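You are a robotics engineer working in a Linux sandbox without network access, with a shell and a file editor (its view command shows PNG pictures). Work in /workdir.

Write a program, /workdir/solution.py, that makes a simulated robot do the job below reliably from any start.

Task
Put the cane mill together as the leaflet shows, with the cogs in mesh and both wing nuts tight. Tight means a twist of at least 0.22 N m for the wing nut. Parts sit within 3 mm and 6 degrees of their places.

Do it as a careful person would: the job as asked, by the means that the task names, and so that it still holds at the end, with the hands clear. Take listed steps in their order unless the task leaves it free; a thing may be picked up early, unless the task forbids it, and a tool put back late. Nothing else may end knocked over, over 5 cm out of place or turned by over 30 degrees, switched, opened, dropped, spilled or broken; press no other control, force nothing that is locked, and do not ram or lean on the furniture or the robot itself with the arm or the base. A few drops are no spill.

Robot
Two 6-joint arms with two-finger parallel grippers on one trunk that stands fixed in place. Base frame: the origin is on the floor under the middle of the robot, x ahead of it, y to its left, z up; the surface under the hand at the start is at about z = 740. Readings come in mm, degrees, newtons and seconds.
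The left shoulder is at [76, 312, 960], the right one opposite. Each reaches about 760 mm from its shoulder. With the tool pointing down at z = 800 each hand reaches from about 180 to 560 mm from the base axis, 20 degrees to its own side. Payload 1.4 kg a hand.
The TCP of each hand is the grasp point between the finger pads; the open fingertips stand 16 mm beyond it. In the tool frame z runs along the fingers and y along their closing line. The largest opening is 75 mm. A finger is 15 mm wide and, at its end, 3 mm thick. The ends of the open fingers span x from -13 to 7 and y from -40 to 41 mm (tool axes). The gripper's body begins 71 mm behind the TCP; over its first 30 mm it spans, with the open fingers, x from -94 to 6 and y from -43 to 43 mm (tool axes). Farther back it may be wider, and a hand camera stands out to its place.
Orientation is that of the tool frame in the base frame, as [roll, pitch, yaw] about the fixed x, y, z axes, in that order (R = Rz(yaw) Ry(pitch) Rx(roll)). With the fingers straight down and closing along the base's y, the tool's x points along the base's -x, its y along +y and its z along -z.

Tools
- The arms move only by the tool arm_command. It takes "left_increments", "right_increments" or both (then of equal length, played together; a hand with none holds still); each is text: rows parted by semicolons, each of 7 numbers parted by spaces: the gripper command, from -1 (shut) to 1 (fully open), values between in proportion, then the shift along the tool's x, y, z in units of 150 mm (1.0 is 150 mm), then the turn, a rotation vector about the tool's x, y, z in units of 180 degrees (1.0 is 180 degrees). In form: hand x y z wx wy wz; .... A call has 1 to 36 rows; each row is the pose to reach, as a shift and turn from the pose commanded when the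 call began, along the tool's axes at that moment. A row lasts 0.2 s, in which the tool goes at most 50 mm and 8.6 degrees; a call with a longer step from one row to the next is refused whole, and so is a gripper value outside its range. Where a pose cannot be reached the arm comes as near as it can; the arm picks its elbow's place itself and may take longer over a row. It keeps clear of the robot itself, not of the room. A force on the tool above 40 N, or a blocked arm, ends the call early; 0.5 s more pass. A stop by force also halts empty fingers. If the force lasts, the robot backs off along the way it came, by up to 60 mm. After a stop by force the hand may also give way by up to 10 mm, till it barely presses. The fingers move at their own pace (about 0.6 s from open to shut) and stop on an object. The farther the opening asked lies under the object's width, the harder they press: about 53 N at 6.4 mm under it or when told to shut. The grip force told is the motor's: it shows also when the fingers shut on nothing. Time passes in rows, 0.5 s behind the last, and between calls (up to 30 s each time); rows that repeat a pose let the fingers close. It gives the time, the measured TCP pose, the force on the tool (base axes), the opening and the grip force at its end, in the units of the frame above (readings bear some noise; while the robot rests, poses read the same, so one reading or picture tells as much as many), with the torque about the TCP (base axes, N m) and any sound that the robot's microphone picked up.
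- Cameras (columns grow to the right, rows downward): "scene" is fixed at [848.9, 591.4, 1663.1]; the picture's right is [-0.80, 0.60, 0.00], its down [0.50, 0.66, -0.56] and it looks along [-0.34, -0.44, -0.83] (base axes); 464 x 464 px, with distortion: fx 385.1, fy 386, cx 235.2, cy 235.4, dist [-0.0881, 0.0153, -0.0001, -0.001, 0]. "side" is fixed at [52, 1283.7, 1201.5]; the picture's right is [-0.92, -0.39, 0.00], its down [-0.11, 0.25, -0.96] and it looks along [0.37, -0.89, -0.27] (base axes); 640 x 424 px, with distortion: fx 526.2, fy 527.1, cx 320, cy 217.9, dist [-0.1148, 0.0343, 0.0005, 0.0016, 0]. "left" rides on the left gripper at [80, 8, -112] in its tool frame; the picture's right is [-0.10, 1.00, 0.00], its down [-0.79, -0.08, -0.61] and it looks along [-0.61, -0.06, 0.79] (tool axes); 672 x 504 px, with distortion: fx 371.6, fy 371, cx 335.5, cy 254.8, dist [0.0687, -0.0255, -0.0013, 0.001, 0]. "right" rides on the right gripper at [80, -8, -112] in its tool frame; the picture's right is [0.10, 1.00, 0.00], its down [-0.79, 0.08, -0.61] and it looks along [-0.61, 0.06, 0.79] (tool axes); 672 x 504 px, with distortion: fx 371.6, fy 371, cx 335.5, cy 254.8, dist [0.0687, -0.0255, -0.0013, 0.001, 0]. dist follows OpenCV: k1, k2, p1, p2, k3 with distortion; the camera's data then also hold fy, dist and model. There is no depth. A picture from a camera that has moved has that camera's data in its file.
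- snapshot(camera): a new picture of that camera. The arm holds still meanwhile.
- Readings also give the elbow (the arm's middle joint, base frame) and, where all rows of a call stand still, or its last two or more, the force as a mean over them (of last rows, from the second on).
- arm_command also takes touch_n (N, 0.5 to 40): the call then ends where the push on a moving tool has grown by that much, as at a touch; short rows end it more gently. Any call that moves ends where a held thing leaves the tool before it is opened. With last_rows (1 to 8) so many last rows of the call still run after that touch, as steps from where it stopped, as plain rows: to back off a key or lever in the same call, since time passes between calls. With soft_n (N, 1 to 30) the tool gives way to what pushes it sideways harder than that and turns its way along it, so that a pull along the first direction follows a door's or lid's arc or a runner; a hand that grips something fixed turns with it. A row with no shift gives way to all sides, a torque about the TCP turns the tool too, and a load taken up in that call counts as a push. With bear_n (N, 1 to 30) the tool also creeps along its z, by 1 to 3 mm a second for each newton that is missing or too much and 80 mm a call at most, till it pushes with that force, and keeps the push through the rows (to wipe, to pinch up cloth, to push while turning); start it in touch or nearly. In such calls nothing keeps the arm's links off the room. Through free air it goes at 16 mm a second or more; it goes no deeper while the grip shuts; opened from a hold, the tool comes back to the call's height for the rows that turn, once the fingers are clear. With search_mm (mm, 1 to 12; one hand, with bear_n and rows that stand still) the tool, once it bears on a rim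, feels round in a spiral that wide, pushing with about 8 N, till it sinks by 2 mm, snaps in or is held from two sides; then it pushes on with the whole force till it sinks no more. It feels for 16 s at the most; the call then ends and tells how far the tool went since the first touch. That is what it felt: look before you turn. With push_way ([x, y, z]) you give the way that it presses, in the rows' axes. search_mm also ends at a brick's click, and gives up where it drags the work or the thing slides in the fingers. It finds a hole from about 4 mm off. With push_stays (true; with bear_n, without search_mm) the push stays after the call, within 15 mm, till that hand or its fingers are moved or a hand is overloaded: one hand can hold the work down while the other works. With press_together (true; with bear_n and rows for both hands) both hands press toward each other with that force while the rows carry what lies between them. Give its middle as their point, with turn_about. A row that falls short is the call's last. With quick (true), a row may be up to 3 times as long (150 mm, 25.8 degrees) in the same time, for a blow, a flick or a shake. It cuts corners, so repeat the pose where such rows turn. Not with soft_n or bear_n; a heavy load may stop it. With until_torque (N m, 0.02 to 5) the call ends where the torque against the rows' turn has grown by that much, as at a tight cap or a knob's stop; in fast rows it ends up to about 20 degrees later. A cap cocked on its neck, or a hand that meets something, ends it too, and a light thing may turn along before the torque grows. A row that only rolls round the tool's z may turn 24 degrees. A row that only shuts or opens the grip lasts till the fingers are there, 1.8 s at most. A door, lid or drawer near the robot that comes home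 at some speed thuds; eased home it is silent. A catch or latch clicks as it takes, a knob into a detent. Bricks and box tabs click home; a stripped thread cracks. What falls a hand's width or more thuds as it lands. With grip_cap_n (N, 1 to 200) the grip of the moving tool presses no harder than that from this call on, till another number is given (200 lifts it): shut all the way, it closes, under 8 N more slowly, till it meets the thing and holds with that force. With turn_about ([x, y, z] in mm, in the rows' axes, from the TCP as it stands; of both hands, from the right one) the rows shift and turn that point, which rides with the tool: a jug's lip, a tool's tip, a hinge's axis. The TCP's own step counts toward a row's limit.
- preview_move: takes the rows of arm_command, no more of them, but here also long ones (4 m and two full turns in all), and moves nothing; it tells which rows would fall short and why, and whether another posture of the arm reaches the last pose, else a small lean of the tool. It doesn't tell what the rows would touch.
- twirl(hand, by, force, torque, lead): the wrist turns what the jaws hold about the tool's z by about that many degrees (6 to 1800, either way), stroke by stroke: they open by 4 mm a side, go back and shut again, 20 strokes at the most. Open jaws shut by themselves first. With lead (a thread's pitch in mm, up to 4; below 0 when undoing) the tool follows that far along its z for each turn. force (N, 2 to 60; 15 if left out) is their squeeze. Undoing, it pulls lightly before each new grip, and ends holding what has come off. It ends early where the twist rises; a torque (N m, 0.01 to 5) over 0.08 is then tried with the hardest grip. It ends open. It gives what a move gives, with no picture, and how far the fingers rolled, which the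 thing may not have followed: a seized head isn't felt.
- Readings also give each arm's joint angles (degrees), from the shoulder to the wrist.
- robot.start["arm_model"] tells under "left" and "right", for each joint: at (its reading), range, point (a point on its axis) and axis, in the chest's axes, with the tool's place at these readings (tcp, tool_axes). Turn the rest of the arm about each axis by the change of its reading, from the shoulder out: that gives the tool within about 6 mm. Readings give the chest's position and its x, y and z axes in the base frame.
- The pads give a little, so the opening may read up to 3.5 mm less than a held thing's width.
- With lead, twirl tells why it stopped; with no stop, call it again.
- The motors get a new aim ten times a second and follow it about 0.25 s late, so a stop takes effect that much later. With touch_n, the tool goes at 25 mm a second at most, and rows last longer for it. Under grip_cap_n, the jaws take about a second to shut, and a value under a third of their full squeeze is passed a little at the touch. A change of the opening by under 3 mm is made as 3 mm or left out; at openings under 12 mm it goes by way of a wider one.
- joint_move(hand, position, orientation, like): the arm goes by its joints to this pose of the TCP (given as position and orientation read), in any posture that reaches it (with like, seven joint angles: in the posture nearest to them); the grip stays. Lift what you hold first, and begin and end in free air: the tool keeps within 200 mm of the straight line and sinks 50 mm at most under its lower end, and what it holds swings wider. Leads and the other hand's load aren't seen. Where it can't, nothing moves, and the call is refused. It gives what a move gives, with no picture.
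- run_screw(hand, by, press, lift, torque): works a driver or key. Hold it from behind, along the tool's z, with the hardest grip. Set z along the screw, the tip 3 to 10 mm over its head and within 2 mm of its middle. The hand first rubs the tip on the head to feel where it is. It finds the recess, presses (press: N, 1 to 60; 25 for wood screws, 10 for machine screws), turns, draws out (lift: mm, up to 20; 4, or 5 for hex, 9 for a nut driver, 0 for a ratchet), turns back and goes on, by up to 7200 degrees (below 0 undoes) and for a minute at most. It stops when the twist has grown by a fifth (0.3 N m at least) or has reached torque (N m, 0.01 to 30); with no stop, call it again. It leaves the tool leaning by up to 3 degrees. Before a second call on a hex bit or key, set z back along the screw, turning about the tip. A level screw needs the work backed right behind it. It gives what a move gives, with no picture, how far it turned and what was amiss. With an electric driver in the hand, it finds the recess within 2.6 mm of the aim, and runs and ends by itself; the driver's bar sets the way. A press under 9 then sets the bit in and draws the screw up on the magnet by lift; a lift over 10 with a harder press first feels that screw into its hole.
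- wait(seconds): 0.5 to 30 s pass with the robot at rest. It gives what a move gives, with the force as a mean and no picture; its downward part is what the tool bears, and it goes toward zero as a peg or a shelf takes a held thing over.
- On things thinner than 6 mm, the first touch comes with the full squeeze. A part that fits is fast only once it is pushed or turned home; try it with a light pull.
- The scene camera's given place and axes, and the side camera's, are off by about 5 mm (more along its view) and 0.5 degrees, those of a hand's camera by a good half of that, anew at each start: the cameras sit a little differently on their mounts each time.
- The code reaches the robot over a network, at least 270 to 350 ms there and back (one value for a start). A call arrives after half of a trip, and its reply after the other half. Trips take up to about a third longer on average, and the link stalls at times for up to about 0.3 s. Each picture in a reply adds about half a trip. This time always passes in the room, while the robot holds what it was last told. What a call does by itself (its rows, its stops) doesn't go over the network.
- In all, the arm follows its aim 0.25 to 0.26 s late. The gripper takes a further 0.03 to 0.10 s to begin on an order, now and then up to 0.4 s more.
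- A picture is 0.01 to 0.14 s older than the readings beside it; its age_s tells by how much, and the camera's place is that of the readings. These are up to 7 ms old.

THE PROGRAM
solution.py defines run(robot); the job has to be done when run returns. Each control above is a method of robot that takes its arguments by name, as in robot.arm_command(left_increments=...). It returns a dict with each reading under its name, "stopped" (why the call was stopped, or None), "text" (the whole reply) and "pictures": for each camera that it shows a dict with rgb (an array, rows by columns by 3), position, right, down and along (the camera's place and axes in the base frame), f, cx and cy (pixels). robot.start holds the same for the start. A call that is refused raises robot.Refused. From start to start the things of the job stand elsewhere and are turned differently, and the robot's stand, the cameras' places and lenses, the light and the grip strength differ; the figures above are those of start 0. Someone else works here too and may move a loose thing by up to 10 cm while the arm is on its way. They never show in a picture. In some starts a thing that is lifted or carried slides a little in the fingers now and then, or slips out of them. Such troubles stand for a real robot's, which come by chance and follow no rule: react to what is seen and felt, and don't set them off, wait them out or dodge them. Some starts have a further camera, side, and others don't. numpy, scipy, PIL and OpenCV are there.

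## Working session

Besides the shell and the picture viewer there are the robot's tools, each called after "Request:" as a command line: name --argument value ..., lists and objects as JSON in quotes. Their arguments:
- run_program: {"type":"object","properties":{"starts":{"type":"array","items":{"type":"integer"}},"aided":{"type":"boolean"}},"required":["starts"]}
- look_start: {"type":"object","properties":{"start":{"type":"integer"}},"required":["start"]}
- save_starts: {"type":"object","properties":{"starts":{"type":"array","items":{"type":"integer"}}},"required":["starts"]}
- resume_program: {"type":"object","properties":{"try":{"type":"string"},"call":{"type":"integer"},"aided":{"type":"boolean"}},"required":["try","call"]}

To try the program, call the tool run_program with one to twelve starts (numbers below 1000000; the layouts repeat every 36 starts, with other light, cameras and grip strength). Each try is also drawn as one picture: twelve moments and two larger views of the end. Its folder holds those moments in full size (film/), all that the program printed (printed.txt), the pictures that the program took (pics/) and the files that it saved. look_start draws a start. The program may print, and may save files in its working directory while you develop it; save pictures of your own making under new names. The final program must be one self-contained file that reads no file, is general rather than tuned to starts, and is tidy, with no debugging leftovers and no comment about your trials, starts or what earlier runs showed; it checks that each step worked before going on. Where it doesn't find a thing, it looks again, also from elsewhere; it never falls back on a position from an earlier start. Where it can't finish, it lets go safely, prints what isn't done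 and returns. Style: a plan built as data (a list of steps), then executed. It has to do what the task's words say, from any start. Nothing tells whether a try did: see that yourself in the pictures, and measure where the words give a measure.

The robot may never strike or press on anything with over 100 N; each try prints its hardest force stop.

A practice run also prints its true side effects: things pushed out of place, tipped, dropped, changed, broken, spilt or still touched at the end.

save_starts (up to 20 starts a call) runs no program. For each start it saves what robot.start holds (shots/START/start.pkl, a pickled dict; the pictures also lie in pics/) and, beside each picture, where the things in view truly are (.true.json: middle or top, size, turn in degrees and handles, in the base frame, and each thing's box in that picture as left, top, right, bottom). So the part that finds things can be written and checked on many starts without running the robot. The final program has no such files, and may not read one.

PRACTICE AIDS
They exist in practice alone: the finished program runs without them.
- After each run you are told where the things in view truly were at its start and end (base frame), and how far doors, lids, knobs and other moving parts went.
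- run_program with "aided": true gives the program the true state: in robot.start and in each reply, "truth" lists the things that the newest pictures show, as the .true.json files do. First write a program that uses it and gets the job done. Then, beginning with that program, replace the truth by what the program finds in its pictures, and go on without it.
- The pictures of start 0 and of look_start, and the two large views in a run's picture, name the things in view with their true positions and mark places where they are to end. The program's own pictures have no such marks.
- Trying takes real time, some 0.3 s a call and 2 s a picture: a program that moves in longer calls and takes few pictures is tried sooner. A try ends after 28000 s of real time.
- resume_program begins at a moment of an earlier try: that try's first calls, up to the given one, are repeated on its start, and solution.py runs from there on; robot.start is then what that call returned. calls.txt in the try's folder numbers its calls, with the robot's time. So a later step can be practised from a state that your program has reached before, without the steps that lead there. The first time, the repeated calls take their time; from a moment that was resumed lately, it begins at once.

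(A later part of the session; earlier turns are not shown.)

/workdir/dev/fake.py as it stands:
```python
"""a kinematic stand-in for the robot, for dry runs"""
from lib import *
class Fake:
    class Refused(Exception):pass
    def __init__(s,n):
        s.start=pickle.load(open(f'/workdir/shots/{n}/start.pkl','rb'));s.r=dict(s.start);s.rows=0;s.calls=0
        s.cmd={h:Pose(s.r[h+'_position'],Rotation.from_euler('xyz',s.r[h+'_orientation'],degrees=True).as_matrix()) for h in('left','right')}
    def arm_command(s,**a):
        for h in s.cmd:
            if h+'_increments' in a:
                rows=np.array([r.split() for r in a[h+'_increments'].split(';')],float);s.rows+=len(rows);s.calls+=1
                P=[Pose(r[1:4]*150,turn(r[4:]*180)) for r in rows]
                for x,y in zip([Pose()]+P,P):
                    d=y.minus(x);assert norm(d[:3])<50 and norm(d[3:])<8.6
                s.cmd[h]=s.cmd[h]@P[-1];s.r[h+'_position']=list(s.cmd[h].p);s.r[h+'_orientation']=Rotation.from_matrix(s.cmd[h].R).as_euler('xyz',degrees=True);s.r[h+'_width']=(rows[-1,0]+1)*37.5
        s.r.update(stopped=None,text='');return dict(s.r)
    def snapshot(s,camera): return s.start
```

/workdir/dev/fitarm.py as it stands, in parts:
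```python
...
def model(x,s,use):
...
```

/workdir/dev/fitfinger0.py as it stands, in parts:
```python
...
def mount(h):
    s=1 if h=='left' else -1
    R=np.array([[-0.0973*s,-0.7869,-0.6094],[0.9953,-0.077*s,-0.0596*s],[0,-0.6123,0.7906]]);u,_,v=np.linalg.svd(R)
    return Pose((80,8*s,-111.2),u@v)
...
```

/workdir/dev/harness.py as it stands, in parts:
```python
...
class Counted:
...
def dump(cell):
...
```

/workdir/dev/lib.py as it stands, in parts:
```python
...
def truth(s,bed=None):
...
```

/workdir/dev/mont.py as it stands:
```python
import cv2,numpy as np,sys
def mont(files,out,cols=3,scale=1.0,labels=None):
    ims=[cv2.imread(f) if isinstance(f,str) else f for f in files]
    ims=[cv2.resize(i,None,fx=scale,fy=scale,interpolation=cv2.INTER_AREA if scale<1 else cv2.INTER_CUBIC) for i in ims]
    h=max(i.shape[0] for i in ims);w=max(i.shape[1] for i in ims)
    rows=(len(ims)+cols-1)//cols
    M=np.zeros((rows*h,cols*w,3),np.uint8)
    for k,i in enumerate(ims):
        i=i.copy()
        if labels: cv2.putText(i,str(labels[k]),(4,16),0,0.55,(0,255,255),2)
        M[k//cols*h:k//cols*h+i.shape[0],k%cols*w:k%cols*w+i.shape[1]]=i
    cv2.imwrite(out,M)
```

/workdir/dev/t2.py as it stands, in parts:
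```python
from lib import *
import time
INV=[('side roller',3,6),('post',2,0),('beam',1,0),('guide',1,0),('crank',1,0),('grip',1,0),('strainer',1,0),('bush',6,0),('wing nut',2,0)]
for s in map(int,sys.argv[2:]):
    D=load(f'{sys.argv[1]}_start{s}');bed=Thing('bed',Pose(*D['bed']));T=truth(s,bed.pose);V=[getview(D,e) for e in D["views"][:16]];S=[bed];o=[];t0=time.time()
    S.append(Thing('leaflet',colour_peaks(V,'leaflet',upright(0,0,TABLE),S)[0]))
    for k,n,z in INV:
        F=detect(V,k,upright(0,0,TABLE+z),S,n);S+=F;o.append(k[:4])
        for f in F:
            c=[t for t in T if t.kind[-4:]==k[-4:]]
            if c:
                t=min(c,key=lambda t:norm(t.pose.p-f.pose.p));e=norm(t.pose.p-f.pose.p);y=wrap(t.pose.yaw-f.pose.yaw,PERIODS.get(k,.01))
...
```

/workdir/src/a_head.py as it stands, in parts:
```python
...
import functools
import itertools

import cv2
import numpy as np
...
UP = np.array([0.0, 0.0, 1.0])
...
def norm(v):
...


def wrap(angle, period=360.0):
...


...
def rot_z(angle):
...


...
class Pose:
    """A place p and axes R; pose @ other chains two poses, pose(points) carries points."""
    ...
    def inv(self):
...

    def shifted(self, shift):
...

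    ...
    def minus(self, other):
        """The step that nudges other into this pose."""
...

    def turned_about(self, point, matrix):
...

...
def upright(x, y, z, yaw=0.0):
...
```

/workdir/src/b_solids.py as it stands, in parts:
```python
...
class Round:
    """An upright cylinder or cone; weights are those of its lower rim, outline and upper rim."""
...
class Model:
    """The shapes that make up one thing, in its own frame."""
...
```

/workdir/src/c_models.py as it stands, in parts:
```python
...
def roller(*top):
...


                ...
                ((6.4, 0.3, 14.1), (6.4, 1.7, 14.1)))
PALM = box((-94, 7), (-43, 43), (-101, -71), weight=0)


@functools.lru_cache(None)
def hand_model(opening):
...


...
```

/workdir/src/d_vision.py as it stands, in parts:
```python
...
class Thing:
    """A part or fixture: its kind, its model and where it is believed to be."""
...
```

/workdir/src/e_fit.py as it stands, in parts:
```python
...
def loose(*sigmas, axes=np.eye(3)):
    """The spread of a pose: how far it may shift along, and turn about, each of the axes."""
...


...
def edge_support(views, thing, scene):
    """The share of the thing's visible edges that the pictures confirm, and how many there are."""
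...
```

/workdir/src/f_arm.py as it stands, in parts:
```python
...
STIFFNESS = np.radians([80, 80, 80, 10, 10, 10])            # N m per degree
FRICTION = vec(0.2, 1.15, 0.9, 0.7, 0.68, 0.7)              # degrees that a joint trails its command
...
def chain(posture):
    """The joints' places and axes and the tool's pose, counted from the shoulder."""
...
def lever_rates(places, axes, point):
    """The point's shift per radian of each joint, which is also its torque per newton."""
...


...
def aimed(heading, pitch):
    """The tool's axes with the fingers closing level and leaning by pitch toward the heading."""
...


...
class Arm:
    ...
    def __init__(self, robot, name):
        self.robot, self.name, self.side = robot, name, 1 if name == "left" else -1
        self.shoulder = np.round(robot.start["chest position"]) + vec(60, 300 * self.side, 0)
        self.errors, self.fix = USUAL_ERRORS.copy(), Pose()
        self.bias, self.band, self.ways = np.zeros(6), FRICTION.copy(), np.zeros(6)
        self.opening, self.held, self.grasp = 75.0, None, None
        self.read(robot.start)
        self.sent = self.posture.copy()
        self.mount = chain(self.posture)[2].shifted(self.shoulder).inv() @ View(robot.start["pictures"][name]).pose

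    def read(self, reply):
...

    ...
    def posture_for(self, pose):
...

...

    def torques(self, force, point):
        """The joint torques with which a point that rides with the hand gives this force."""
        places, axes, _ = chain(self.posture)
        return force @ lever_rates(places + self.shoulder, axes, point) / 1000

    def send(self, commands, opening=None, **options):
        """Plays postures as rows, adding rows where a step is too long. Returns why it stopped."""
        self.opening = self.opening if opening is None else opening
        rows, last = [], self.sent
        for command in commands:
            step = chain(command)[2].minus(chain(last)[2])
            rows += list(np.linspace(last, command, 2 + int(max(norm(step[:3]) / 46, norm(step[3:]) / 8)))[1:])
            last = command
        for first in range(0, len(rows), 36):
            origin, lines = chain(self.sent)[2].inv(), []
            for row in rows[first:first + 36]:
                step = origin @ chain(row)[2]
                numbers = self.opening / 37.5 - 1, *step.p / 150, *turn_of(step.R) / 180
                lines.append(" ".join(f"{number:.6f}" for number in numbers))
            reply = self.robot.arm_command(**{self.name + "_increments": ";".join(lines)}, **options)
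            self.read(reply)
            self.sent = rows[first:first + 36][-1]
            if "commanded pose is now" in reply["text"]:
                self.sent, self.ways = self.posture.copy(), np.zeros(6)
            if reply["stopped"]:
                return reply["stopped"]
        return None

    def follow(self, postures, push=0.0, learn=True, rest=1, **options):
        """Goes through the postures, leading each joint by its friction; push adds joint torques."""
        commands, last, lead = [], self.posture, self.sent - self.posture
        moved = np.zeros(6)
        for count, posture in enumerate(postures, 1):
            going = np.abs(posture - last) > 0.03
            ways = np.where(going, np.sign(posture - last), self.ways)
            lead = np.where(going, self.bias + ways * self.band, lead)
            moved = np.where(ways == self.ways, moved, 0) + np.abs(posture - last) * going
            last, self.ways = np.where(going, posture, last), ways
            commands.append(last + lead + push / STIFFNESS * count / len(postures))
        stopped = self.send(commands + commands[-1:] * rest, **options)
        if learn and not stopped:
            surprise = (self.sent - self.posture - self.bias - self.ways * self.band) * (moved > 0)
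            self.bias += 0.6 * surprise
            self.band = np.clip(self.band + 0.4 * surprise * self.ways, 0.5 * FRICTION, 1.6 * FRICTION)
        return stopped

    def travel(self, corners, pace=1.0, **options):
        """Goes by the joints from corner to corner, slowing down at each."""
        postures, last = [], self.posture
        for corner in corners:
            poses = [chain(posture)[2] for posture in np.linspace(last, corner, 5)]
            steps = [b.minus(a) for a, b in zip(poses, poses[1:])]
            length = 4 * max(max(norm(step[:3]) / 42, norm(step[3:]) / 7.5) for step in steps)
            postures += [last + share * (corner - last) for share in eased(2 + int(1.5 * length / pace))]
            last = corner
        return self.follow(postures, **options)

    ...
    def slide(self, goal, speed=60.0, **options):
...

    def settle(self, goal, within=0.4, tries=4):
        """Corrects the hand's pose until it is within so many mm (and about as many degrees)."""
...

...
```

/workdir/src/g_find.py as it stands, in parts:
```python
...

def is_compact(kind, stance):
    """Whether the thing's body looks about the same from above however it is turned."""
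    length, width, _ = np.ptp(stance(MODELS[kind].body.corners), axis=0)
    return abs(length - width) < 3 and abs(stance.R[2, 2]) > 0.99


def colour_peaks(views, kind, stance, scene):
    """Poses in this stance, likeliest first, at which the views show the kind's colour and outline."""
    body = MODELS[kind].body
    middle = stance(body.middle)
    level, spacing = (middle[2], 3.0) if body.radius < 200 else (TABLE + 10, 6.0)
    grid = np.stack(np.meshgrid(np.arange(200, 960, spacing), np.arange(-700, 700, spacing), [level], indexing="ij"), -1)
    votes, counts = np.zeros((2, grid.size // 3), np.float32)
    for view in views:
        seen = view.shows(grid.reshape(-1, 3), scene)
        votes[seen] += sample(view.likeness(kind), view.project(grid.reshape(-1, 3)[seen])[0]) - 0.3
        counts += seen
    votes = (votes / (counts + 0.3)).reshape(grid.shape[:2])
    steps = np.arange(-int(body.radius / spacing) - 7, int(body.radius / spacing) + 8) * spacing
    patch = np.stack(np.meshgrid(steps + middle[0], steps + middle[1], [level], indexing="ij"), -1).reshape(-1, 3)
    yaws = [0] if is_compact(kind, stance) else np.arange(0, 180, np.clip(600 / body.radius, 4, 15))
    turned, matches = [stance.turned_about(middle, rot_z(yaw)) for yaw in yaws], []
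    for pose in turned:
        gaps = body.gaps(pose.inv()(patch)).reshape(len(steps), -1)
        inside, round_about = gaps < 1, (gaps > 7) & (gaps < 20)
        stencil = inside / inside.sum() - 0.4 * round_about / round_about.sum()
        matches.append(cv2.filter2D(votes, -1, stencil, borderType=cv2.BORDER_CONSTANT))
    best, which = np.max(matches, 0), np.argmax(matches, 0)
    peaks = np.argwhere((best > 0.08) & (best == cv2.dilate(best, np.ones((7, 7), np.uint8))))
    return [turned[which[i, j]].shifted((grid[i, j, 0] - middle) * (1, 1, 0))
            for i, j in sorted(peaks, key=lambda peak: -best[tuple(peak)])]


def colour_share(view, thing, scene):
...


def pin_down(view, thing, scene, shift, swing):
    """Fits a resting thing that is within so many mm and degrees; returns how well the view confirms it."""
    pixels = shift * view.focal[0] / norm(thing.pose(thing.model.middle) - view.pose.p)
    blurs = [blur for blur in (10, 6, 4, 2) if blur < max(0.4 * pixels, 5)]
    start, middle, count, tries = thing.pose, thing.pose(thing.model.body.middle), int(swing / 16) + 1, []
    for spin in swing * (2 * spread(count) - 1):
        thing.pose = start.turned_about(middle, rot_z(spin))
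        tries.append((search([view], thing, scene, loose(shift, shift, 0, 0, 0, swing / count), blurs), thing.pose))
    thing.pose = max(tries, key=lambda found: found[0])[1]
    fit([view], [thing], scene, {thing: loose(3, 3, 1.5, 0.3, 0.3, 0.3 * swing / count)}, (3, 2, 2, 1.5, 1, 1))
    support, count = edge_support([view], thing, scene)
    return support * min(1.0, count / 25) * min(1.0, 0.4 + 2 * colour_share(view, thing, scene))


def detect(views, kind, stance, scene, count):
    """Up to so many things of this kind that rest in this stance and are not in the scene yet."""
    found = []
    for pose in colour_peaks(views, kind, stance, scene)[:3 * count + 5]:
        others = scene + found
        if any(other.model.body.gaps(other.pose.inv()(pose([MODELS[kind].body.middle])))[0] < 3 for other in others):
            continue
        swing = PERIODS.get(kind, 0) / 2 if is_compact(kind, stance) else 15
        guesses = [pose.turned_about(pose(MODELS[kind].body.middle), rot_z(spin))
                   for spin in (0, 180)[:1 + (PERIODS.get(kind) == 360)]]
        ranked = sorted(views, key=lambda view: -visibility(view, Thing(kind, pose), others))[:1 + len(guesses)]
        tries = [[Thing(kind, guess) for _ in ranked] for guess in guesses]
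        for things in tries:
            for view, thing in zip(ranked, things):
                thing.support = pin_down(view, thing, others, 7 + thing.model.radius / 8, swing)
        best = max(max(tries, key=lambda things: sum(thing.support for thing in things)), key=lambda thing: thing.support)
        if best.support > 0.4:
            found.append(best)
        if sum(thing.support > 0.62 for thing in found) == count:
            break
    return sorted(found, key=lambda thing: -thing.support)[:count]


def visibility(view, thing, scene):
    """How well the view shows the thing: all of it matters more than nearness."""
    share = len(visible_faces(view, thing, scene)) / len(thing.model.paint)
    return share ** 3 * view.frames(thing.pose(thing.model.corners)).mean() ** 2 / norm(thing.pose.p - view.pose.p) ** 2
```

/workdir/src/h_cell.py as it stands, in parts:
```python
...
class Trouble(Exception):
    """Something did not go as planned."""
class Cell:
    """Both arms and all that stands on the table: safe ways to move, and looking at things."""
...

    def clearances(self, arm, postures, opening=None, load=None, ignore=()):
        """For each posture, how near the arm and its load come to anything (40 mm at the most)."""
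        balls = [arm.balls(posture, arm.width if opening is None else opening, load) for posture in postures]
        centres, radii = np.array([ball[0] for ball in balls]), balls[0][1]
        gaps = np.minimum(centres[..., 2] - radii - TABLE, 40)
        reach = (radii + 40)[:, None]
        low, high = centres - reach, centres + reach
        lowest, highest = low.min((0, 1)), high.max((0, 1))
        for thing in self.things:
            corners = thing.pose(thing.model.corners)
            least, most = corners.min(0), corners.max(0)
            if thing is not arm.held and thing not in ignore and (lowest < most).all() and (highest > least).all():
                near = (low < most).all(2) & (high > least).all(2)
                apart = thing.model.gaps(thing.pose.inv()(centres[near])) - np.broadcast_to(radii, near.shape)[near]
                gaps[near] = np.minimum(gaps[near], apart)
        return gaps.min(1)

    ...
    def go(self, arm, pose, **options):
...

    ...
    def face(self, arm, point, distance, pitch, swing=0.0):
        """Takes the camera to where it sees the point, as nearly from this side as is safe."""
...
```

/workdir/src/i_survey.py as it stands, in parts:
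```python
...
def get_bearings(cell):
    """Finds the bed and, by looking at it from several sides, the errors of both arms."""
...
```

View /workdir/dev/m1.png

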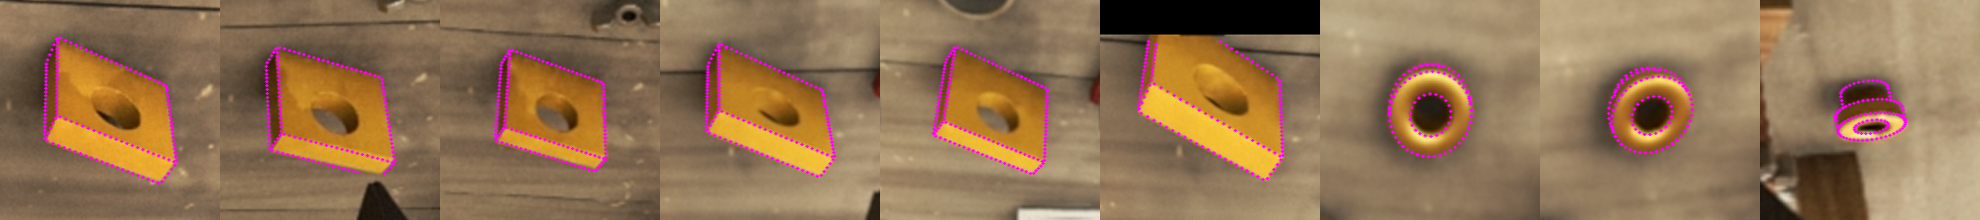

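```bash
cd /workdir; python - <<'E'
s=open('src/g_find.py').read()
a=s.index("def is_compact");b=s.index("def colour_peaks")
s=s[:a]+s[b:]
s=s.replace("yaws = [0] if is_compact(kind, stance) else np.arange(0, 180, np.clip(600 / body.radius, 4, 15))","yaws = np.arange(0, 180, 4 if body.radius > 200 else 8 if body.radius > LONG else 180)")
s=s.replace("def colour_peaks","LONG = 55.0     # a body of a greater radius shows its direction by its colour alone\n\n\ndef colour_peaks")
s=s.replace("    return support * min(1.0, count / 25) * min(1.0, 0.4 + 2 * colour_share(view, thing, scene))","    return support * min(1.0, count / 25) + 0.4 * min(0.0, colour_share(view, thing, scene) - 0.6)")
a=s.index("def detect(");b=s.index("def visibility")
s=s[:a]+'''def detect(views, kind, stance, scene, count):
    """Up to so many things of this kind that rest in this stance and are not in the scene yet."""
    found, body = [], MODELS[kind].body
    period = PERIODS.get(kind, 0) if abs(stance.R[2, 2]) > 0.99 else 360
    spins = (0, 180) if body.radius > LONG and period == 360 else (0,)
    for pose in colour_peaks(views, kind, stance, scene)[:2 * count + 4]:
        others, middle = scene + found, pose(body.middle)
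        if any(other.model.gaps(other.pose.inv()([middle]))[0] < 5 for other in others):
            continue
        ranked = sorted(views, key=lambda view: -visibility(view, Thing(kind, pose), others))[:1 + len(spins)]
        tries = [[Thing(kind, pose.turned_about(middle, rot_z(spin))) for _ in ranked] for spin in spins]
        for things in tries:
            for view, thing in zip(ranked, things):
                thing.support = pin_down(view, thing, others, min(4 + body.radius / 3, 20),
                                         12 if body.radius > LONG else period / 2)
        things = max(tries, key=lambda things: sum(thing.support for thing in things))
        best = max(things, key=lambda thing: thing.support - 0.12 * things.index(thing))
        if best.support > 0.33:
            found.append(best)
        if sum(thing.support > 0.55 for thing in found) == count:
            break
    return sorted(found, key=lambda thing: -thing.support)[:count]


'''+s[b:]
open('src/g_find.py','w').write(s)

s=open('src/i_survey.py').read()
s=s.rstrip('\n')+'''


# What lies on the table, in the order in which it is looked for: kind, number, height of its foot.
STOCK = (("side roller", 3, 6), ("post", 2, 0), ("beam", 1, 0), ("guide", 1, 0), ("crank", 1, 0), ("grip", 1, 0),
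         ("strainer", 1, 0), ("bush", 6, 0), ("wing nut", 2, 0))


def sort_rollers(cell, views):
    """Tells the drive roller by the longer end of its shaft, and finds the rack under the rollers."""
    rollers, end = cell.loose("side roller"), Model(Round(5.5, 118, 145, weights=(0, 1, 0)))

    def length(roller):
        supports = []
        for view in sorted(views, key=lambda view: -visibility(view, Thing("end", roller.pose, end), cell.things))[:3]:
            thing = Thing("side roller", roller.pose)
            pin_down(view, thing, [other for other in cell.things if other is not roller], 6, 15)
            thing = Thing("end", thing.pose, end)
            fit([view], [thing], [], {thing: loose(1, 1, 0, 0, 0, 0)}, (2, 1.5, 1))
            supports.append(edge_support([view], thing, [])[0])
        return np.mean(supports)

    drive = max(rollers, key=length)
    drive.kind, drive.model = "drive roller", MODELS["drive roller"]
    places = np.array([roller.pose.p[:2] for roller in rollers])
    along = np.linalg.svd(places - places.mean(0))[2][0]
    cell.things.append(Thing("rack", upright(*places.mean(0), TABLE, np.degrees(np.arctan2(*along[::-1])))))


def survey(cell):
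    """Finds the bed and all the parts, looking from more places while any is missing."""
    views = get_bearings(cell)
    cell.things += [Thing("leaflet", pose) for pose in colour_peaks(views, "leaflet", upright(0, 0, TABLE), cell.things)[:1]]
    for kind, count, foot in STOCK:
        cell.things += detect(views, kind, upright(0, 0, TABLE + foot), cell.things, count - len(cell.loose(kind)))
        if len(cell.loose(kind)) < count:
            raise Trouble(f"a {kind} is not to be seen")
    sort_rollers(cell, views)


'''
open('src/i_survey.py','w').write(s)

s=open('src/h_cell.py').read()
s=s.replace('''    def clearances(''','''    def loose(self, kind):
        """The things of this kind that are not built in yet."""
        return [thing for thing in self.things if thing.kind == kind and not thing.fitted]

    def clearances(''')
s=s.rstrip('\n')+'''

    def look(self, arm):
        """Takes a picture at the mill and corrects by it the hand's pose and that of what it holds."""
        view, held = arm.snapshot(), arm.held
        marks = [self.bed] + [thing for thing in self.things if thing.fitted and thing.kind in LANDMARKS]
        scene = [thing for thing in self.things if thing is not held]
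        if held:
            view.screens.append((held.model, arm.mount.inv() @ arm.grasp, 1.5))
        fit([view], marks, scene, {view: loose(3, 3, 3, 0.5, 0.5, 0.5)}, (8, 6, 4, 3, 2, 1.5, 1, 1, 1))
        arm.fix = arm.fix @ arm.tool.inv() @ view.pose @ arm.mount.inv()
        if held:
            view.screens.pop()
            held.pose = arm.tool @ arm.grasp
            fit([view], [held], scene, {held: loose(1, 0.5, 1, 0.3, 1, 1, axes=arm.tool.R)}, (5, 4, 3, 2, 1.5, 1, 1))
            arm.grasp = arm.tool.inv() @ held.pose
        return view


LANDMARKS = ("post", "beam")


'''
open('src/h_cell.py','w').write(s)

s=open('src/f_arm.py').read()
a=s.index("    def torques(");b=s.index("    def send(")
s=s[:a]+'''    def torques(self, force, point):
        """The joint torques with which a point in the tool's frame gives this force."""
        places, axes, tool = chain(self.posture)
        return force @ lever_rates(places, axes, tool(point)) / 1000

'''+s[b:]
a=s.index("    def follow(");b=s.index("    def travel(")
s=s[:a]+'''    def follow(self, postures, push=0.0, learn=True, rest=1, **options):
        """Goes through the postures, leading each joint by its friction; push adds joint torques."""
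        if self.weight:
            push = push + self.torques(self.weight * UP, self.grasp(self.held.model.middle))
        commands, last, lead = [], self.posture, self.sent - self.posture - self.strain
        moved, strains = np.zeros(6), np.linspace(self.strain, push / STIFFNESS, len(postures) + 1)[1:]
        for posture, self.strain in zip(postures, strains):
            going = np.abs(posture - last) > 0.03
            ways = np.where(going, np.sign(posture - last), self.ways)
            lead = np.where(going, self.bias + ways * self.band, lead)
            moved = np.where(ways == self.ways, moved, 0) + np.abs(posture - last) * going
            last, self.ways = np.where(going, posture, last), ways
            commands.append(last + lead + self.strain)
        stopped = self.send(commands + commands[-1:] * rest, **options)
        if learn and not stopped:
            surprise = (self.sent - self.strain - self.posture - self.bias - self.ways * self.band) * (moved > 0)
            self.bias += 0.6 * surprise
            self.band = np.clip(self.band + 0.4 * surprise * self.ways, 0.5 * FRICTION, 1.6 * FRICTION)
        return stopped

'''+s[b:]
s=s.replace("self.opening, self.held, self.grasp = 75.0, None, None","self.opening, self.strain = 75.0, np.zeros(6)\n        self.held, self.grasp, self.weight = None, None, 0.0")
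s=s.replace("self.sent, self.ways = self.posture.copy(), np.zeros(6)","self.sent, self.ways, self.strain = self.posture.copy(), np.zeros(6), np.zeros(6)")
open('src/f_arm.py','w').write(s)
E
cat > src/j_grasp.py <<'E'
# ---------------------------------------------------------------------------- taking a thing

TIP, PAD = (0, 0, 9), (-3, 0, 1)        # places between the fingers, in the tool's frame
SQUARE = (0, 90, 180, 270)


class Grip(NamedTuple):
    """A way to hold an upright thing: its point lies at the pad, across the width."""
    point: tuple
    width: float
    pad: tuple
    headings: tuple = None      # of the hand in the thing's frame; any for round things
    cost: float = 0.0


GRIPS = {
    "bush": [Grip((0, 0, 17), 28, TIP)],
    "side roller": [Grip((0, 0, 106), 12, PAD)],
    "drive roller": [Grip((0, 0, 110), 12, PAD)],
    "post": [Grip((0, 0, 66), 30, PAD, SQUARE)],
    "beam": [Grip((0, 0, 11), 44, TIP, (0, 180))],
    "guide": [Grip((0, 0, 52), 66, TIP, (90, 270)), Grip((0, 0, 52), 14, TIP, (0, 180))],
    "strainer": [Grip((0, 0, 20), 44, TIP)],
    "crank": [Grip((0, 0, 14), 26, TIP, (0, 180)), Grip((0, 0, 22), 26, TIP, (90, 270), 3)],
    "grip": [Grip((0, 0, 30), 25, PAD)],
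    "wing nut": [Grip((0, 0, 11), 16.4, TIP, (0, 180))],
}
WEIGHTS = {}


class Hold(NamedTuple):
    """A plan for one hand to carry a thing: the tool in the thing's frame, and where it goes."""
    arm: Arm
    tool: Pose
    width: float
    goal: Pose
    cost: float


def gape(width, spare):
    return min(75.0, width + 2 * spare)


def plan_hold(cell, arm, thing, goal, rise, let_go):
    """The best way for this arm to take the thing and lower it from rise to let_go mm over the goal."""
    @functools.lru_cache(None)
    def tool_at(placed, grip, pitch, heading):
        R = aimed(heading, pitch)
        place = goal.shifted(UP * let_go) if placed else thing.pose
        return Pose(place(grip.point) - R @ grip.pad, R)

    @functools.lru_cache(None)
    def strain(placed, *way):
        heights = (0, rise + 15 - let_go) if placed else (0, 45)
        room = min(arm.room(tool_at(placed, *way).shifted(UP * height)) for height in heights)
        posture = arm.posture_for(tool_at(placed, *way))
        return np.inf if room < 1 else 30 / (room + 1) + abs(posture[5]) / 40 + abs(posture[4]) / 25

    @functools.lru_cache(None)
    def squeeze(placed, grip, *way):
        postures = [arm.posture_for(tool_at(placed, grip, *way).shifted(UP * height)) for height in (0, 12, 25, 45)]
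        gap = cell.clearances(arm, postures, gape(grip.width, 4 if placed else 8), ignore=[thing], tips=False).min()
        return np.inf if gap < 1.5 else 24 / min(gap, 12) - 2

    ways = []
    for grip, pitch in itertools.product(GRIPS[thing.kind], np.arange(-20, 71, 5)):
        headings = np.arange(-120, 121, 10) if grip.headings is None else wrap(np.add(grip.headings, thing.pose.yaw))
        period = PERIODS.get(thing.kind)
        spins = np.arange(-180, 180, 10) if period is None else np.arange(0, 360, period) + goal.yaw - thing.pose.yaw
        for heading in headings:
            first = strain(False, grip, pitch, heading)
            for spin in wrap(spins) if first < np.inf else ():
                cost = first + strain(True, grip, pitch, wrap(heading + spin)) + abs(pitch) / 12 + abs(spin) / 90
                ways += [(cost + grip.cost, grip, pitch, heading, spin)] * int(cost < np.inf)
    best = None
    for cost, grip, pitch, heading, spin in sorted(ways, key=lambda way: way[0]):
        if best and cost > best.cost:
            break
        cost += squeeze(False, grip, pitch, heading)
        if cost < (best.cost if best else np.inf):
            cost += squeeze(True, grip, pitch, wrap(heading + spin))
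        if cost < (best.cost if best else np.inf):
            best = Hold(arm, thing.pose.inv() @ tool_at(False, grip, pitch, heading), grip.width,
                        Pose(goal.p, rot_z(thing.pose.yaw + spin)), cost)
    return best


def take(cell, thing, hold):
    """Goes over the thing, looks at it from near, grips it and lifts it."""
    arm = hold.arm
    others = [other for other in cell.things if other is not thing]
    cell.go(arm, (thing.pose @ hold.tool).shifted(UP * 60), opening=gape(hold.width, 14), rest=2)
    view = arm.snapshot()
    support = pin_down(view, thing, others, 8, 8 * (thing.kind in PERIODS))
    if support < 0.3:
        raise Trouble(f"the {thing.kind} is not where it was")
    arm.slide((thing.pose @ hold.tool).shifted(UP * 25), rest=2)
    view = arm.snapshot()
    fit([view], [thing], others, {thing: loose(2, 2, 2, 0.2, 0.2, 2 * (thing.kind in PERIODS))}, (4, 3, 2, 1.5, 1, 1))
    arm.grip(gape(hold.width, 8))
    arm.slide(thing.pose @ hold.tool, 40)
    arm.settle(thing.pose @ hold.tool, 0.6)
    before = arm.tool
    arm.grip(0)
    if abs(arm.width - hold.width + 1) > 3.5:
        raise Trouble(f"the fingers missed the {thing.kind}")
    arm.held, arm.weight = thing, WEIGHTS.get(thing.kind, 0.0)
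    arm.grasp = before.inv() @ thing.pose
    arm.grasp.p[1] -= arm.grasp(hold.tool.p)[1]
    arm.slide(arm.tool.shifted(UP * 45), 40, rest=2)


E
python - <<'E'
s=open('/workdir/src/a_head.py').read()
s=s.replace("import itertools\n","import itertools\nfrom typing import NamedTuple\n")
open('/workdir/src/a_head.py','w').write(s)
s=open('/workdir/src/h_cell.py').read()
s=s.replace("def clearances(self, arm, postures, opening=None, load=None, ignore=()):","def clearances(self, arm, postures, opening=None, load=None, ignore=(), tips=True):")
s=s.replace('''        """For each posture, how near the arm and its load come to anything (40 mm at the most)."""''','''        """For each posture, how near the arm and its load come to anything (40 mm at the most).

        Without tips, the ends of the fingers count as 6 mm higher: they may come close to what is under them.
        """''')
s=s.replace('''        gaps = np.minimum(centres[..., 2]''','''        if not tips:
            for ball, posture in zip(centres, postures):
                ends = np.linalg.norm(ball - arm.tool_at(posture).p, axis=1) < 55
                ball[ends, 2] = np.maximum(ball[ends, 2], ball[ends, 2].min() + 6)
        gaps = np.minimum(centres[..., 2]''')
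open('/workdir/src/h_cell.py','w').write(s)
E
cat > dev/t3.py <<'E'
from fake import *
import time
GO=[('strainer',upright(*RECESS,-8),8,3),*[('bush',upright(x,0,-12),12,4) for x in HOLES],*[('post',upright(x,0,0),114,0) for x in RODS],
 ('side roller',upright(-52,0,-9,15),16,0),('drive roller',upright(0,0,-9),16,0),('side roller',upright(52,0,-9,15),16,0),('guide',upright(26,-44,0),10,0),('beam',upright(0,0,82),56,0),
 *[('bush',upright(x,0,88),50 if x==0 else 17,4) for x in HOLES],('crank',upright(0,0,121),17,0),('grip',upright(118,0,133),31,0)]
for s in map(int,sys.argv[1:]):
    c=Cell(Fake(s));c.bed=Thing('bed',upright(520,40,774,-90));c.things=[c.bed]+truth(s);o=[];t0=time.time()
    for k,g,rise,lg in GO:
        t=min(c.loose(k),key=lambda t:t.pose.p[0]);arm=c.arms['left' if t.pose.p[1]>0 else 'right']
        h=plan_hold(c,arm,t,c.bed.pose@g,rise,lg)
        if h:
            z=(t.pose@h.tool).R;y=(h.goal@h.tool).R;hd=lambda R:np.degrees(np.arctan2(-R[0,1],R[1,1]))
            o.append('%s p%.0f %.0f>%.0f c%.0f'%(k[:3],np.degrees(np.arcsin(-z[2,0])),hd(z),hd(y),h.cost))
        else:o.append(k[:3]+' NONE')
        t.pose=h.goal if h else c.bed.pose@g;t.fitted=True
    print(s,round(time.time()-t0),' | '.join(o))
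E
cd dev; python t2.py 010 13 33; python t3.py 0 1 30
```

```text
13 20 side 59!2/9 50 48!2/-7 post 59 51 beam 86 guid 65!11/1 cran 48 grip 47!10/0 stra 74 bush 63 61 60 59 54 36 wing 60(575,-254,-82) 53(356,-336,63)
33 15 side 61 59 53 post 75 72 beam 85 guid 69 cran 67 grip 38 stra 74 bush 67 66 63 61 57 55 wing 63(401,-339,54) 61(440,-412,-80)
0 18 str p30 0>40 c5 | bus p10 40>-20 c7 | bus p20 10>-30 c5 | bus p25 10>-20 c6 | pos p25 28>-0 c5 | pos p55 -1>0 c9 | sid p20 -10>-21 c4 | dri p25 -30>-26 c5 | sid p35 -10>-21 c6 | gui p45 25>0 c11 | bea p50 -3>90 c17 | bus p25 10>-20 c6 | bus p30 -0>-30 c6 | bus p50 10>-20 c10 | cra NONE | gri p30 -10>20 c5
1 17 str p25 -10>40 c5 | bus p15 20>-20 c5 | bus p15 10>-30 c6 | bus p25 10>-20 c7 | pos p25 28>-0 c6 | pos p55 -16>-0 c11 | sid p20 -10>-30 c4 | dri p25 -20>-25 c5 | sid p35 -0>-20 c6 | gui p45 1>-0 c9 | bea p50 1>90 c16 | bus p25 10>-20 c6 | bus p30 -0>-30 c6 | bus p40 0>-20 c8 | cra p45 90>-0 c17 | gri p30 0>20 c5
30 17 str p25 -10>40 c5 | bus p15 20>-20 c5 | bus p20 10>-30 c5 | bus p50 10>-30 c8 | pos p25 -25>-0 c7 | pos p55 -0>-0 c9 | sid p20 -10>-25 c4 | dri p25 -20>-20 c5 | sid p30 -10>-25 c7 | gui p50 10>-0 c10 | bea NONE | bus p25 -0>-20 c6 | bus p35 -0>-30 c7 | bus p45 10>-20 c8 | cra p45 91>0 c18 | gri p45 -10>20 c6
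```

```bash
cd /workdir/dev; python - <<'E'
from fake import *
c=Cell(Fake(0));bed=upright(520,40,774,-90)
for name,hd,sg in(('right',90,1),('left',-90,-1)):
    arm=c.arms[name]
    for off in(0,13,26,40):
        print(name,off,[ (p,round(min(arm.room(Pose(bed((sg*off,0,93+h))-aimed(hd,p)@TIP,aimed(hd,p))) for h in(0,66)))) for p in range(15,60,5)])
print('nut heading ranges')
for name,x in(('right',112),('left',-112),('right',-112)):
    arm=c.arms[name]
    for p in range(-10,56,5):
        ok=[h for h in range(-180,181,5) if min(arm.room(Pose(bed((x,0,111+dz))-aimed(h,p)@TIP,aimed(h,p))) for dz in(0,25))>1]
        runs=np.split(np.array(ok),np.flatnonzero(np.diff(ok)>5)+1) if ok else []
        if ok:print(name,x,p,[(int(r[0]),int(r[-1])) for r in runs],end='; ')
    print()
E
```

```text
right 0 [(15, -19), (20, -19), (25, -19), (30, -19), (35, -19), (40, -19), (45, 0), (50, 13), (55, 22)]
right 13 [(15, -19), (20, -19), (25, -19), (30, -19), (35, -19), (40, -19), (45, 5), (50, 16), (55, 24)]
right 26 [(15, -19), (20, -19), (25, -19), (30, -19), (35, -19), (40, -6), (45, 9), (50, 19), (55, 26)]
right 40 [(15, -19), (20, -19), (25, -19), (30, -19), (35, -19), (40, 1), (45, 13), (50, 21), (55, 28)]
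left 0 [(15, -19), (20, -19), (25, -19), (30, -19), (35, 3), (40, 12), (45, 20), (50, 26), (55, 31)]
left 13 [(15, -19), (20, -19), (25, -19), (30, -6), (35, 6), (40, 15), (45, 21), (50, 26), (55, 31)]
left 26 [(15, -19), (20, -19), (25, -19), (30, 0), (35, 9), (40, 15), (45, 20), (50, 25), (55, 30)]
left 40 [(15, -19), (20, -19), (25, -9), (30, 4), (35, 10), (40, 15), (45, 19), (50, 23), (55, 27)]
nut heading ranges
right 112 -10 [(-90, -90), (140, 145)]; right 112 20 [(-25, 75)]; right 112 25 [(-35, 90)]; right 112 30 [(-40, 95)]; right 112 35 [(-45, 95)]; right 112 40 [(-45, 100)]; right 112 45 [(-45, 100)]; right 112 50 [(-45, 100)]; right 112 55 [(-50, 100)]; 
left -112 -10 [(-135, -120), (85, 100)]; left -112 -5 [(-135, -120), (85, 100)]; left -112 0 [(-130, -130), (95, 95)]; left -112 10 [(-70, 35)]; left -112 15 [(-90, 55)]; left -112 20 [(-95, 60)]; left -112 25 [(-95, 60)]; left -112 30 [(-95, 60)]; left -112 35 [(-95, 60)]; left -112 40 [(-95, 60)]; left -112 45 [(-95, 60)]; left -112 50 [(-95, 60)]; left -112 55 [(-95, 60)]; 
right -112 45 [(35, 55)]; right -112 50 [(15, 75)]; right -112 55 [(5, 80)]; 
```

```bash
cd /workdir; python - <<'E'
s=open('src/c_models.py').read()
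s=s.replace('''PALM = box((-94, 7), (-43, 43), (-101, -71), weight=0)
''','''PALM = box((-94, 7), (-43, 43), (-101, -71), weight=0)
WRIST = Model(box((-85, 0), (-40, 40), (-210, -101), weight=0), box((0, 106), (-30, 30), (-140, -97), weight=0))
FOREARM = Model(box((-60, 60), (-48, 48), (0, 300), weight=0))
''')
open('src/c_models.py','w').write(s)
s=open('src/f_arm.py').read()
s=s.rstrip('\n')+'''

    def limbs(self):
        """The hand, wrist and forearm as things that stand in the other arm's way and view."""
        places, axes, _ = chain(self.posture + self.errors[:6])
        along = (places[3] - places[2]) / norm(places[3] - places[2])
        forearm = Pose(places[2] + self.shoulder, np.array([np.cross(axes[2], along), axes[2], along]).T)
        return [Thing("arm", self.tool, hand_model(round(self.width))), Thing("arm", self.tool, WRIST),
                Thing("arm", forearm, FOREARM)]


'''
open('src/f_arm.py','w').write(s)
s=open('src/h_cell.py').read()
s=s.replace('''        for thing in self.things:
            corners''','''        for thing in self.things + self.other(arm).limbs():
            corners''')
s=s.replace('''    def loose(self''','''    def other(self, arm):
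        return self.arms["right" if arm.side > 0 else "left"]

    def loose(self''')
open('src/h_cell.py','w').write(s)
s=open('dev/harness.py').read()
s+='''
_fit=fit
def fit(views,things,scene,spreads,reaches):
    r=_fit(views,things,scene,spreads,reaches)
    for v in views:
        d=dict(getattr(v,'td',{}));d.update({id(t):(t.kind,t.pose.p,t.pose.R) for t in things});v.td=d;v.things=list(d.values())
    return r
def say(*a):print(*[np.round(x,1) if isinstance(x,(np.ndarray,float,np.floating)) else x for x in a])
'''
open('dev/harness.py','w').write(s)
E
cat > solution.py <<'E'
exec(open('/workdir/dev/lib.py').read());exec(open('/workdir/dev/harness.py').read())
def run(robot):
    cell=Cell(Counted(robot))
    try:
        survey(cell);arm=cell.arms['left'];eye=cell.arms['right'];B=cell.bed.pose
        t=min(cell.loose('bush'),key=lambda t:t.pose.p[0]);goal=B@upright(0,0,-12)
        h=plan_hold(cell,arm,t,goal,12,4);take(cell,t,h);say('width',arm.width)
        aim=lambda z,d=(0,0):h.goal.shifted(B.R@vec(*d,z))@arm.grasp.inv()
        at=lambda:B.R.T@((arm.tool@arm.grasp).p-goal.p)
        cell.go(arm,aim(40),rest=2);g=arm.grasp;cell.look(arm);say('fix',arm.fix.minus(Pose()),'grasp',arm.grasp.minus(g))
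        arm.slide(aim(17),rest=2);g=arm.grasp;f=arm.fix;cell.look(arm);say('fix',arm.fix.minus(f),'grasp',arm.grasp.minus(g))
        def side(first=False):
            v=cell.face(eye,goal.p+UP*20,240,30,40) if first else eye.snapshot()
            S=[x for x in cell.things if x is not t]+arm.limbs();t.pose=arm.tool@arm.grasp
            fit([v],[cell.bed],S+[t],{v:loose(3,3,3,.5,.5,.5)},(8,6,4,3,2,1.5,1,1))
            p=t.pose;fit([v],[t],S,{t:loose(2,2,2,1,1,0)},(4,3,2,1.5,1,1));return B.R.T@(t.pose.p-p.p)
        say('side',side(True))
        for d in ((0,0),(1,0),(-1,0),(0,1),(0,-1),(2,0),(-2,0),(0,2),(0,-2),(3,0),(0,-3.5)):
            arm.slide(aim(15,d),20);n=cell.robot.n;arm.settle(aim(15,d),.3);n=cell.robot.n-n;a=at()
            arm.slide(aim(7,d),8,learn=False,rest=2);say(d,n,a,at(),side() if d in((0,0),(0,-3.5)) else '')
            arm.slide(arm.tool.shifted(UP*(15-at()[2])),20,learn=False)
        arm.settle(aim(15),.3);arm.slide(aim(4),8,learn=False,rest=2);say(at())
        arm.grip(40);arm.held=None;eye.snapshot();arm.slide(arm.tool.shifted(UP*40));arm.snapshot();eye.snapshot()
    finally: dump(cell)
E
```

```text
(no output)
```

Request:
run_program --starts '[4,24,33]'

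```text
start 4: the program ran to its end; ended at 286 s after 143 calls; force stops 0; side effects: none; picture: runs/011_start4/film.png
truly, at the start (base frame, mm): brass bush middle [409.0, 351.0, 749.0], turned -99.0 degrees; brass bush middle [527.0, 360.0, 749.0], turned -101.0 degrees; brass bush middle [621.0, 356.0, 749.0], turned -74.0 degrees; brass bush middle [402.0, 412.0, 749.0], turned -64.0 degrees; brass bush middle [457.0, 397.0, 749.0], turned -107.0 degrees; brass bush middle [560.0, 429.0, 749.0], turned -62.0 degrees; long drive roller middle [549.0, 258.0, 819.0], turned -75.0 degrees; side roller middle [464.0, 235.0, 803.0], turned -75.0 degrees; side roller middle [634.0, 280.0, 803.0], turned -75.0 degrees; mill post middle [474.0, 482.0, 781.0], turned -95.0 degrees; mill post middle [570.0, 497.0, 781.0], turned -116.0 degrees; green top beam middle [531.0, -147.0, 749.0], turned 3.0 degrees; cane guide middle [702.0, -256.0, 771.0], turned -67.0 degrees; juice strainer middle [578.0, -287.0, 752.0], turned -64.0 degrees; red crank middle [550.0, -217.0, 761.0], turned 1.0 degrees; crank grip middle [428.0, -364.0, 763.0], turned -104.0 degrees
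truly, at the end (base frame, mm): brass bush middle [409.0, 351.0, 749.0], turned -99.0 degrees; brass bush middle [527.0, 360.0, 749.0], turned -101.0 degrees; brass bush middle [621.0, 356.0, 749.0], turned -74.0 degrees; brass bush middle [521.0, 42.0, 779.0], turned -104.0 degrees; brass bush middle [457.0, 397.0, 749.0], turned -107.0 degrees; brass bush middle [560.0, 429.0, 749.0], turned -62.0 degrees; long drive roller middle [549.0, 258.0, 819.0], turned -75.0 degrees; side roller middle [464.0, 235.0, 803.0], turned -75.0 degrees; side roller middle [634.0, 280.0, 803.0], turned -75.0 degrees; mill post middle [474.0, 482.0, 781.0], turned -95.0 degrees; mill post middle [570.0, 497.0, 781.0], turned -116.0 degrees; green top beam middle [531.0, -147.0, 749.0], turned 3.0 degrees; cane guide middle [702.0, -256.0, 771.0], turned -67.0 degrees; juice strainer middle [578.0, -287.0, 752.0], turned -64.0 degrees; red crank middle [550.0, -217.0, 761.0], turned 1.0 degrees; crank grip middle [428.0, -364.0, 763.0], turned -104.0 degrees
width 26.7
fix [ 1.2  4.2 -0.6 -0.2 -0.3 -0.1] grasp [-1.   0.1 -0.6  0.   0.8 -0. ]
fix [-0.3  0.4  0.  -0.1 -0.1  0. ] grasp [-0.2  0.1 -1.2  0.  -1.2 -0. ]
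side [ 0.2 -0.6 -0.7]
(0, 0) 4 [ 3.8  2.2 18.9] [ 2.   1.1 11.6] [-0.1 -0.4  0.1]
(1, 0) 4 [ 0.2 -2.  13.3] [ 0.8 -2.4 11.3] 
(-1, 0) 4 [ 2.8  6.4 22.6] [-1.  -0.3 11.2] 
(0, 1) 4 [-1.4  0.2 15.3] [ 1.6  0.9 11.6] 
(0, -1) 4 [ 2.5  2.9 19.8] [ 1.4 -0.6 11.7] 
(2, 0) 4 [ 3.   1.4 16.4] [ 2.6  0.8 12. ] 
(-2, 0) 4 [-1.6 -0.3 13.8] [-1.7 -0.3 11.8] 
(0, 2) 4 [-0.5  1.6 14.5] [-1.5 -0.3  4.7] 
(0, -2) 4 [-0.7 -3.  15.2] [ 1.3  1.  11.8] 
(3, 0) 4 [ 2.4 -0.3 13.8] [ 2.7 -1.3 11.5] 
(0, -3.5) 4 [-1.1 -5.3 14.1] [ 0.9 -2.5 12.1] [ 0.4 -0.3 -0.7]
[ 0.4  0.1 11.2]
real 463 cpu 29 MB 323

start 24: the program ran to its end; ended at 265 s after 141 calls; force stops 0; side effects: none; picture: runs/011_start24/film.png
truly, at the start (base frame, mm): brass bush middle [472.0, 368.0, 749.0], turned -87.0 degrees; brass bush middle [675.0, 249.0, 749.0], turned -77.0 degrees; brass bush middle [619.0, 367.0, 749.0], turned -117.0 degrees; brass bush middle [374.0, 432.0, 749.0], turned -84.0 degrees; brass bush middle [498.0, 429.0, 749.0], turned -86.0 degrees; brass bush middle [534.0, 366.0, 749.0], turned -69.0 degrees; long drive roller middle [490.0, 268.0, 819.0], turned -78.0 degrees; side roller middle [404.0, 251.0, 803.0], turned -78.0 degrees; side roller middle [576.0, 286.0, 803.0], turned -78.0 degrees; mill post middle [485.0, 480.0, 781.0], turned -92.0 degrees; mill post middle [607.0, 488.0, 781.0], turned -115.0 degrees; green top beam middle [540.0, -159.0, 749.0], turned 10.0 degrees; cane guide middle [616.0, -351.0, 771.0], turned -83.0 degrees; juice strainer middle [521.0, -348.0, 752.0], turned -96.0 degrees; red crank middle [584.0, -258.0, 761.0], turned 13.0 degrees; crank grip middle [620.0, -419.0, 763.0], turned -97.0 degrees
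truly, at the end (base frame, mm): brass bush middle [472.0, 368.0, 749.0], turned -87.0 degrees; brass bush middle [675.0, 249.0, 749.0], turned -77.0 degrees; brass bush middle [619.0, 367.0, 749.0], turned -117.0 degrees; brass bush middle [520.0, 39.0, 773.0], turned -140.0 degrees; brass bush middle [498.0, 429.0, 749.0], turned -86.0 degrees; brass bush middle [534.0, 366.0, 749.0], turned -69.0 degrees; long drive roller middle [490.0, 268.0, 819.0], turned -78.0 degrees; side roller middle [404.0, 251.0, 803.0], turned -78.0 degrees; side roller middle [576.0, 286.0, 803.0], turned -78.0 degrees; mill post middle [485.0, 480.0, 781.0], turned -92.0 degrees; mill post middle [607.0, 488.0, 781.0], turned -115.0 degrees; green top beam middle [540.0, -159.0, 749.0], turned 10.0 degrees; cane guide middle [616.0, -351.0, 771.0], turned -83.0 degrees; juice strainer middle [521.0, -348.0, 752.0], turned -96.0 degrees; red crank middle [584.0, -258.0, 761.0], turned 13.0 degrees; crank grip middle [620.0, -419.0, 763.0], turned -97.0 degrees
width 26.0
fix [ 0.3  1.7 -2.1  0.  -0.3  0.1] grasp [-0.3  0.3 -0.3  0.  -0.1 -0. ]
fix [-0.5 -1.   0.1  0.3  0.   0.1] grasp [-0.   0.1  0.1  0.   0.3 -0. ]
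side [ 0.4  0.7 -0.6]
(0, 0) 4 [-1.6 -1.6 13. ] [-1.  -1.6  5.6] [-0.4  0.9  0.8]
(1, 0) 4 [ 3.1  4.5 19.3] [ 2.6  3.3 12.7] 
(-1, 0) 4 [-0.4 -0.7 14.1] [-0.2  1.2 12.7] 
(0, 1) 4 [ 0.5  0.7 15.8] [ 0.3  2.8 12.6] 
(0, -1) 4 [-0.4 -1.2 16. ] [ 0.  -1.1 12.5] 
(2, 0) 4 [ 1.8 -0.4 14.3] [ 2.  -0.8 12.5] 
(-2, 0) 4 [-2.2  0.8 14.9] [-1.8 -1.2 12.4] 
(0, 2) 4 [-0.6  1.6 14.2] [-0.   0.5 12.6] 
(0, -2) 4 [-0.1 -3.1 14. ] [-0.8 -2.5  8.6] 
(3, 0) 4 [ 2.4 -0.6 14.1] [ 3.3 -1.2 12.9] 
(0, -3.5) 4 [-0.  -2.5 15.3] [ 0.9 -2.9 10.2] [0.1 1.7 0.2]
[ 0.7  0.4 12.6]
real 402 cpu 29 MB 309

start 33: the program ran to its end; ended at 276 s after 138 calls; force stops 0; side effects: none; picture: runs/011_start33/film.png
truly, at the start (base frame, mm): brass bush middle [381.0, 360.0, 749.0], turned -115.0 degrees; brass bush middle [478.0, 365.0, 749.0], turned -66.0 degrees; brass bush middle [629.0, 372.0, 749.0], turned -102.0 degrees; brass bush middle [351.0, 434.0, 749.0], turned -58.0 degrees; brass bush middle [436.0, 442.0, 749.0], turned -121.0 degrees; brass bush middle [679.0, 414.0, 749.0], turned -90.0 degrees; long drive roller middle [485.0, 250.0, 819.0], turned -106.0 degrees; side roller middle [400.0, 274.0, 803.0], turned -106.0 degrees; side roller middle [570.0, 226.0, 803.0], turned -106.0 degrees; mill post middle [516.0, 527.0, 781.0], turned -119.0 degrees; mill post middle [509.0, 435.0, 781.0], turned -80.0 degrees; green top beam middle [513.0, -162.0, 749.0], turned -3.0 degrees; cane guide middle [618.0, -322.0, 771.0], turned -116.0 degrees; juice strainer middle [533.0, -335.0, 752.0], turned -121.0 degrees; red crank middle [558.0, -237.0, 761.0], turned -15.0 degrees; crank grip middle [474.0, -313.0, 763.0], turned -95.0 degrees
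truly, at the end (base frame, mm): brass bush middle [381.0, 360.0, 749.0], turned -115.0 degrees; brass bush middle [478.0, 365.0, 749.0], turned -66.0 degrees; brass bush middle [629.0, 372.0, 749.0], turned -102.0 degrees; brass bush middle [520.0, 41.0, 780.0], turned -123.0 degrees; brass bush middle [436.0, 442.0, 749.0], turned -121.0 degrees; brass bush middle [679.0, 414.0, 749.0], turned -90.0 degrees; long drive roller middle [485.0, 250.0, 819.0], turned -106.0 degrees; side roller middle [400.0, 274.0, 803.0], turned -106.0 degrees; side roller middle [570.0, 226.0, 803.0], turned -106.0 degrees; mill post middle [516.0, 527.0, 781.0], turned -119.0 degrees; mill post middle [509.0, 435.0, 781.0], turned -80.0 degrees; green top beam middle [513.0, -162.0, 749.0], turned -3.0 degrees; cane guide middle [618.0, -322.0, 771.0], turned -116.0 degrees; juice strainer middle [533.0, -335.0, 752.0], turned -121.0 degrees; red crank middle [558.0, -237.0, 761.0], turned -15.0 degrees; crank grip middle [474.0, -313.0, 763.0], turned -95.0 degrees
width 27.0
fix [-0.9  3.3 -1.4 -0.2 -0.5 -0.1] grasp [-0.6  0.2 -0.6  0.  -0.3 -0.1]
fix [ 0.5  0.8 -0.1 -0.1 -0.1  0.1] grasp [-0.1  0.1  0.1  0.1  0.4 -0.3]
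side [-0.  -0.4 -0.5]
(0, 0) 4 [ 0.3 -0.2 14. ] [ 0.6  2.  12.1] [ 0.4 -0.4 -0.8]
(1, 0) 4 [ 1.  -0.4 14.5] [ 2.1  2.  12. ] 
(-1, 0) 4 [-0.3 -1.3 12.8] [-1.  -1.1 12.2] 
(0, 1) 4 [-0.5  0.4 14.8] [-0.3 -0.3 11.2] 
(0, -1) 1 [-0.  -1.  15.2] [ 0.9 -1.4 12.1] 
(2, 0) 4 [ 2.9  2.8 17.9] [ 3.   0.6 11.8] 
(-2, 0) 4 [-2.3 -0.6 15.9] [-3.2 -1.9 12. ] 
(0, 2) 4 [ 0.1  1.7 14.9] [-0.3  0.9 12.1] 
(0, -2) 4 [ 0.3 -2.1 14.3] [ 0.2 -2.3 11.8] 
(3, 0) 4 [ 3.8  0.9 14.8] [ 3.5  0.8 11.9] 
(0, -3.5) 4 [-0.7 -4.4 14.3] [ 0.1 -3.9 12.1] [ 0.6 -0.2 -1. ]
[ 1.2  1.2 11.9]
real 403 cpu 29 MB 329
```

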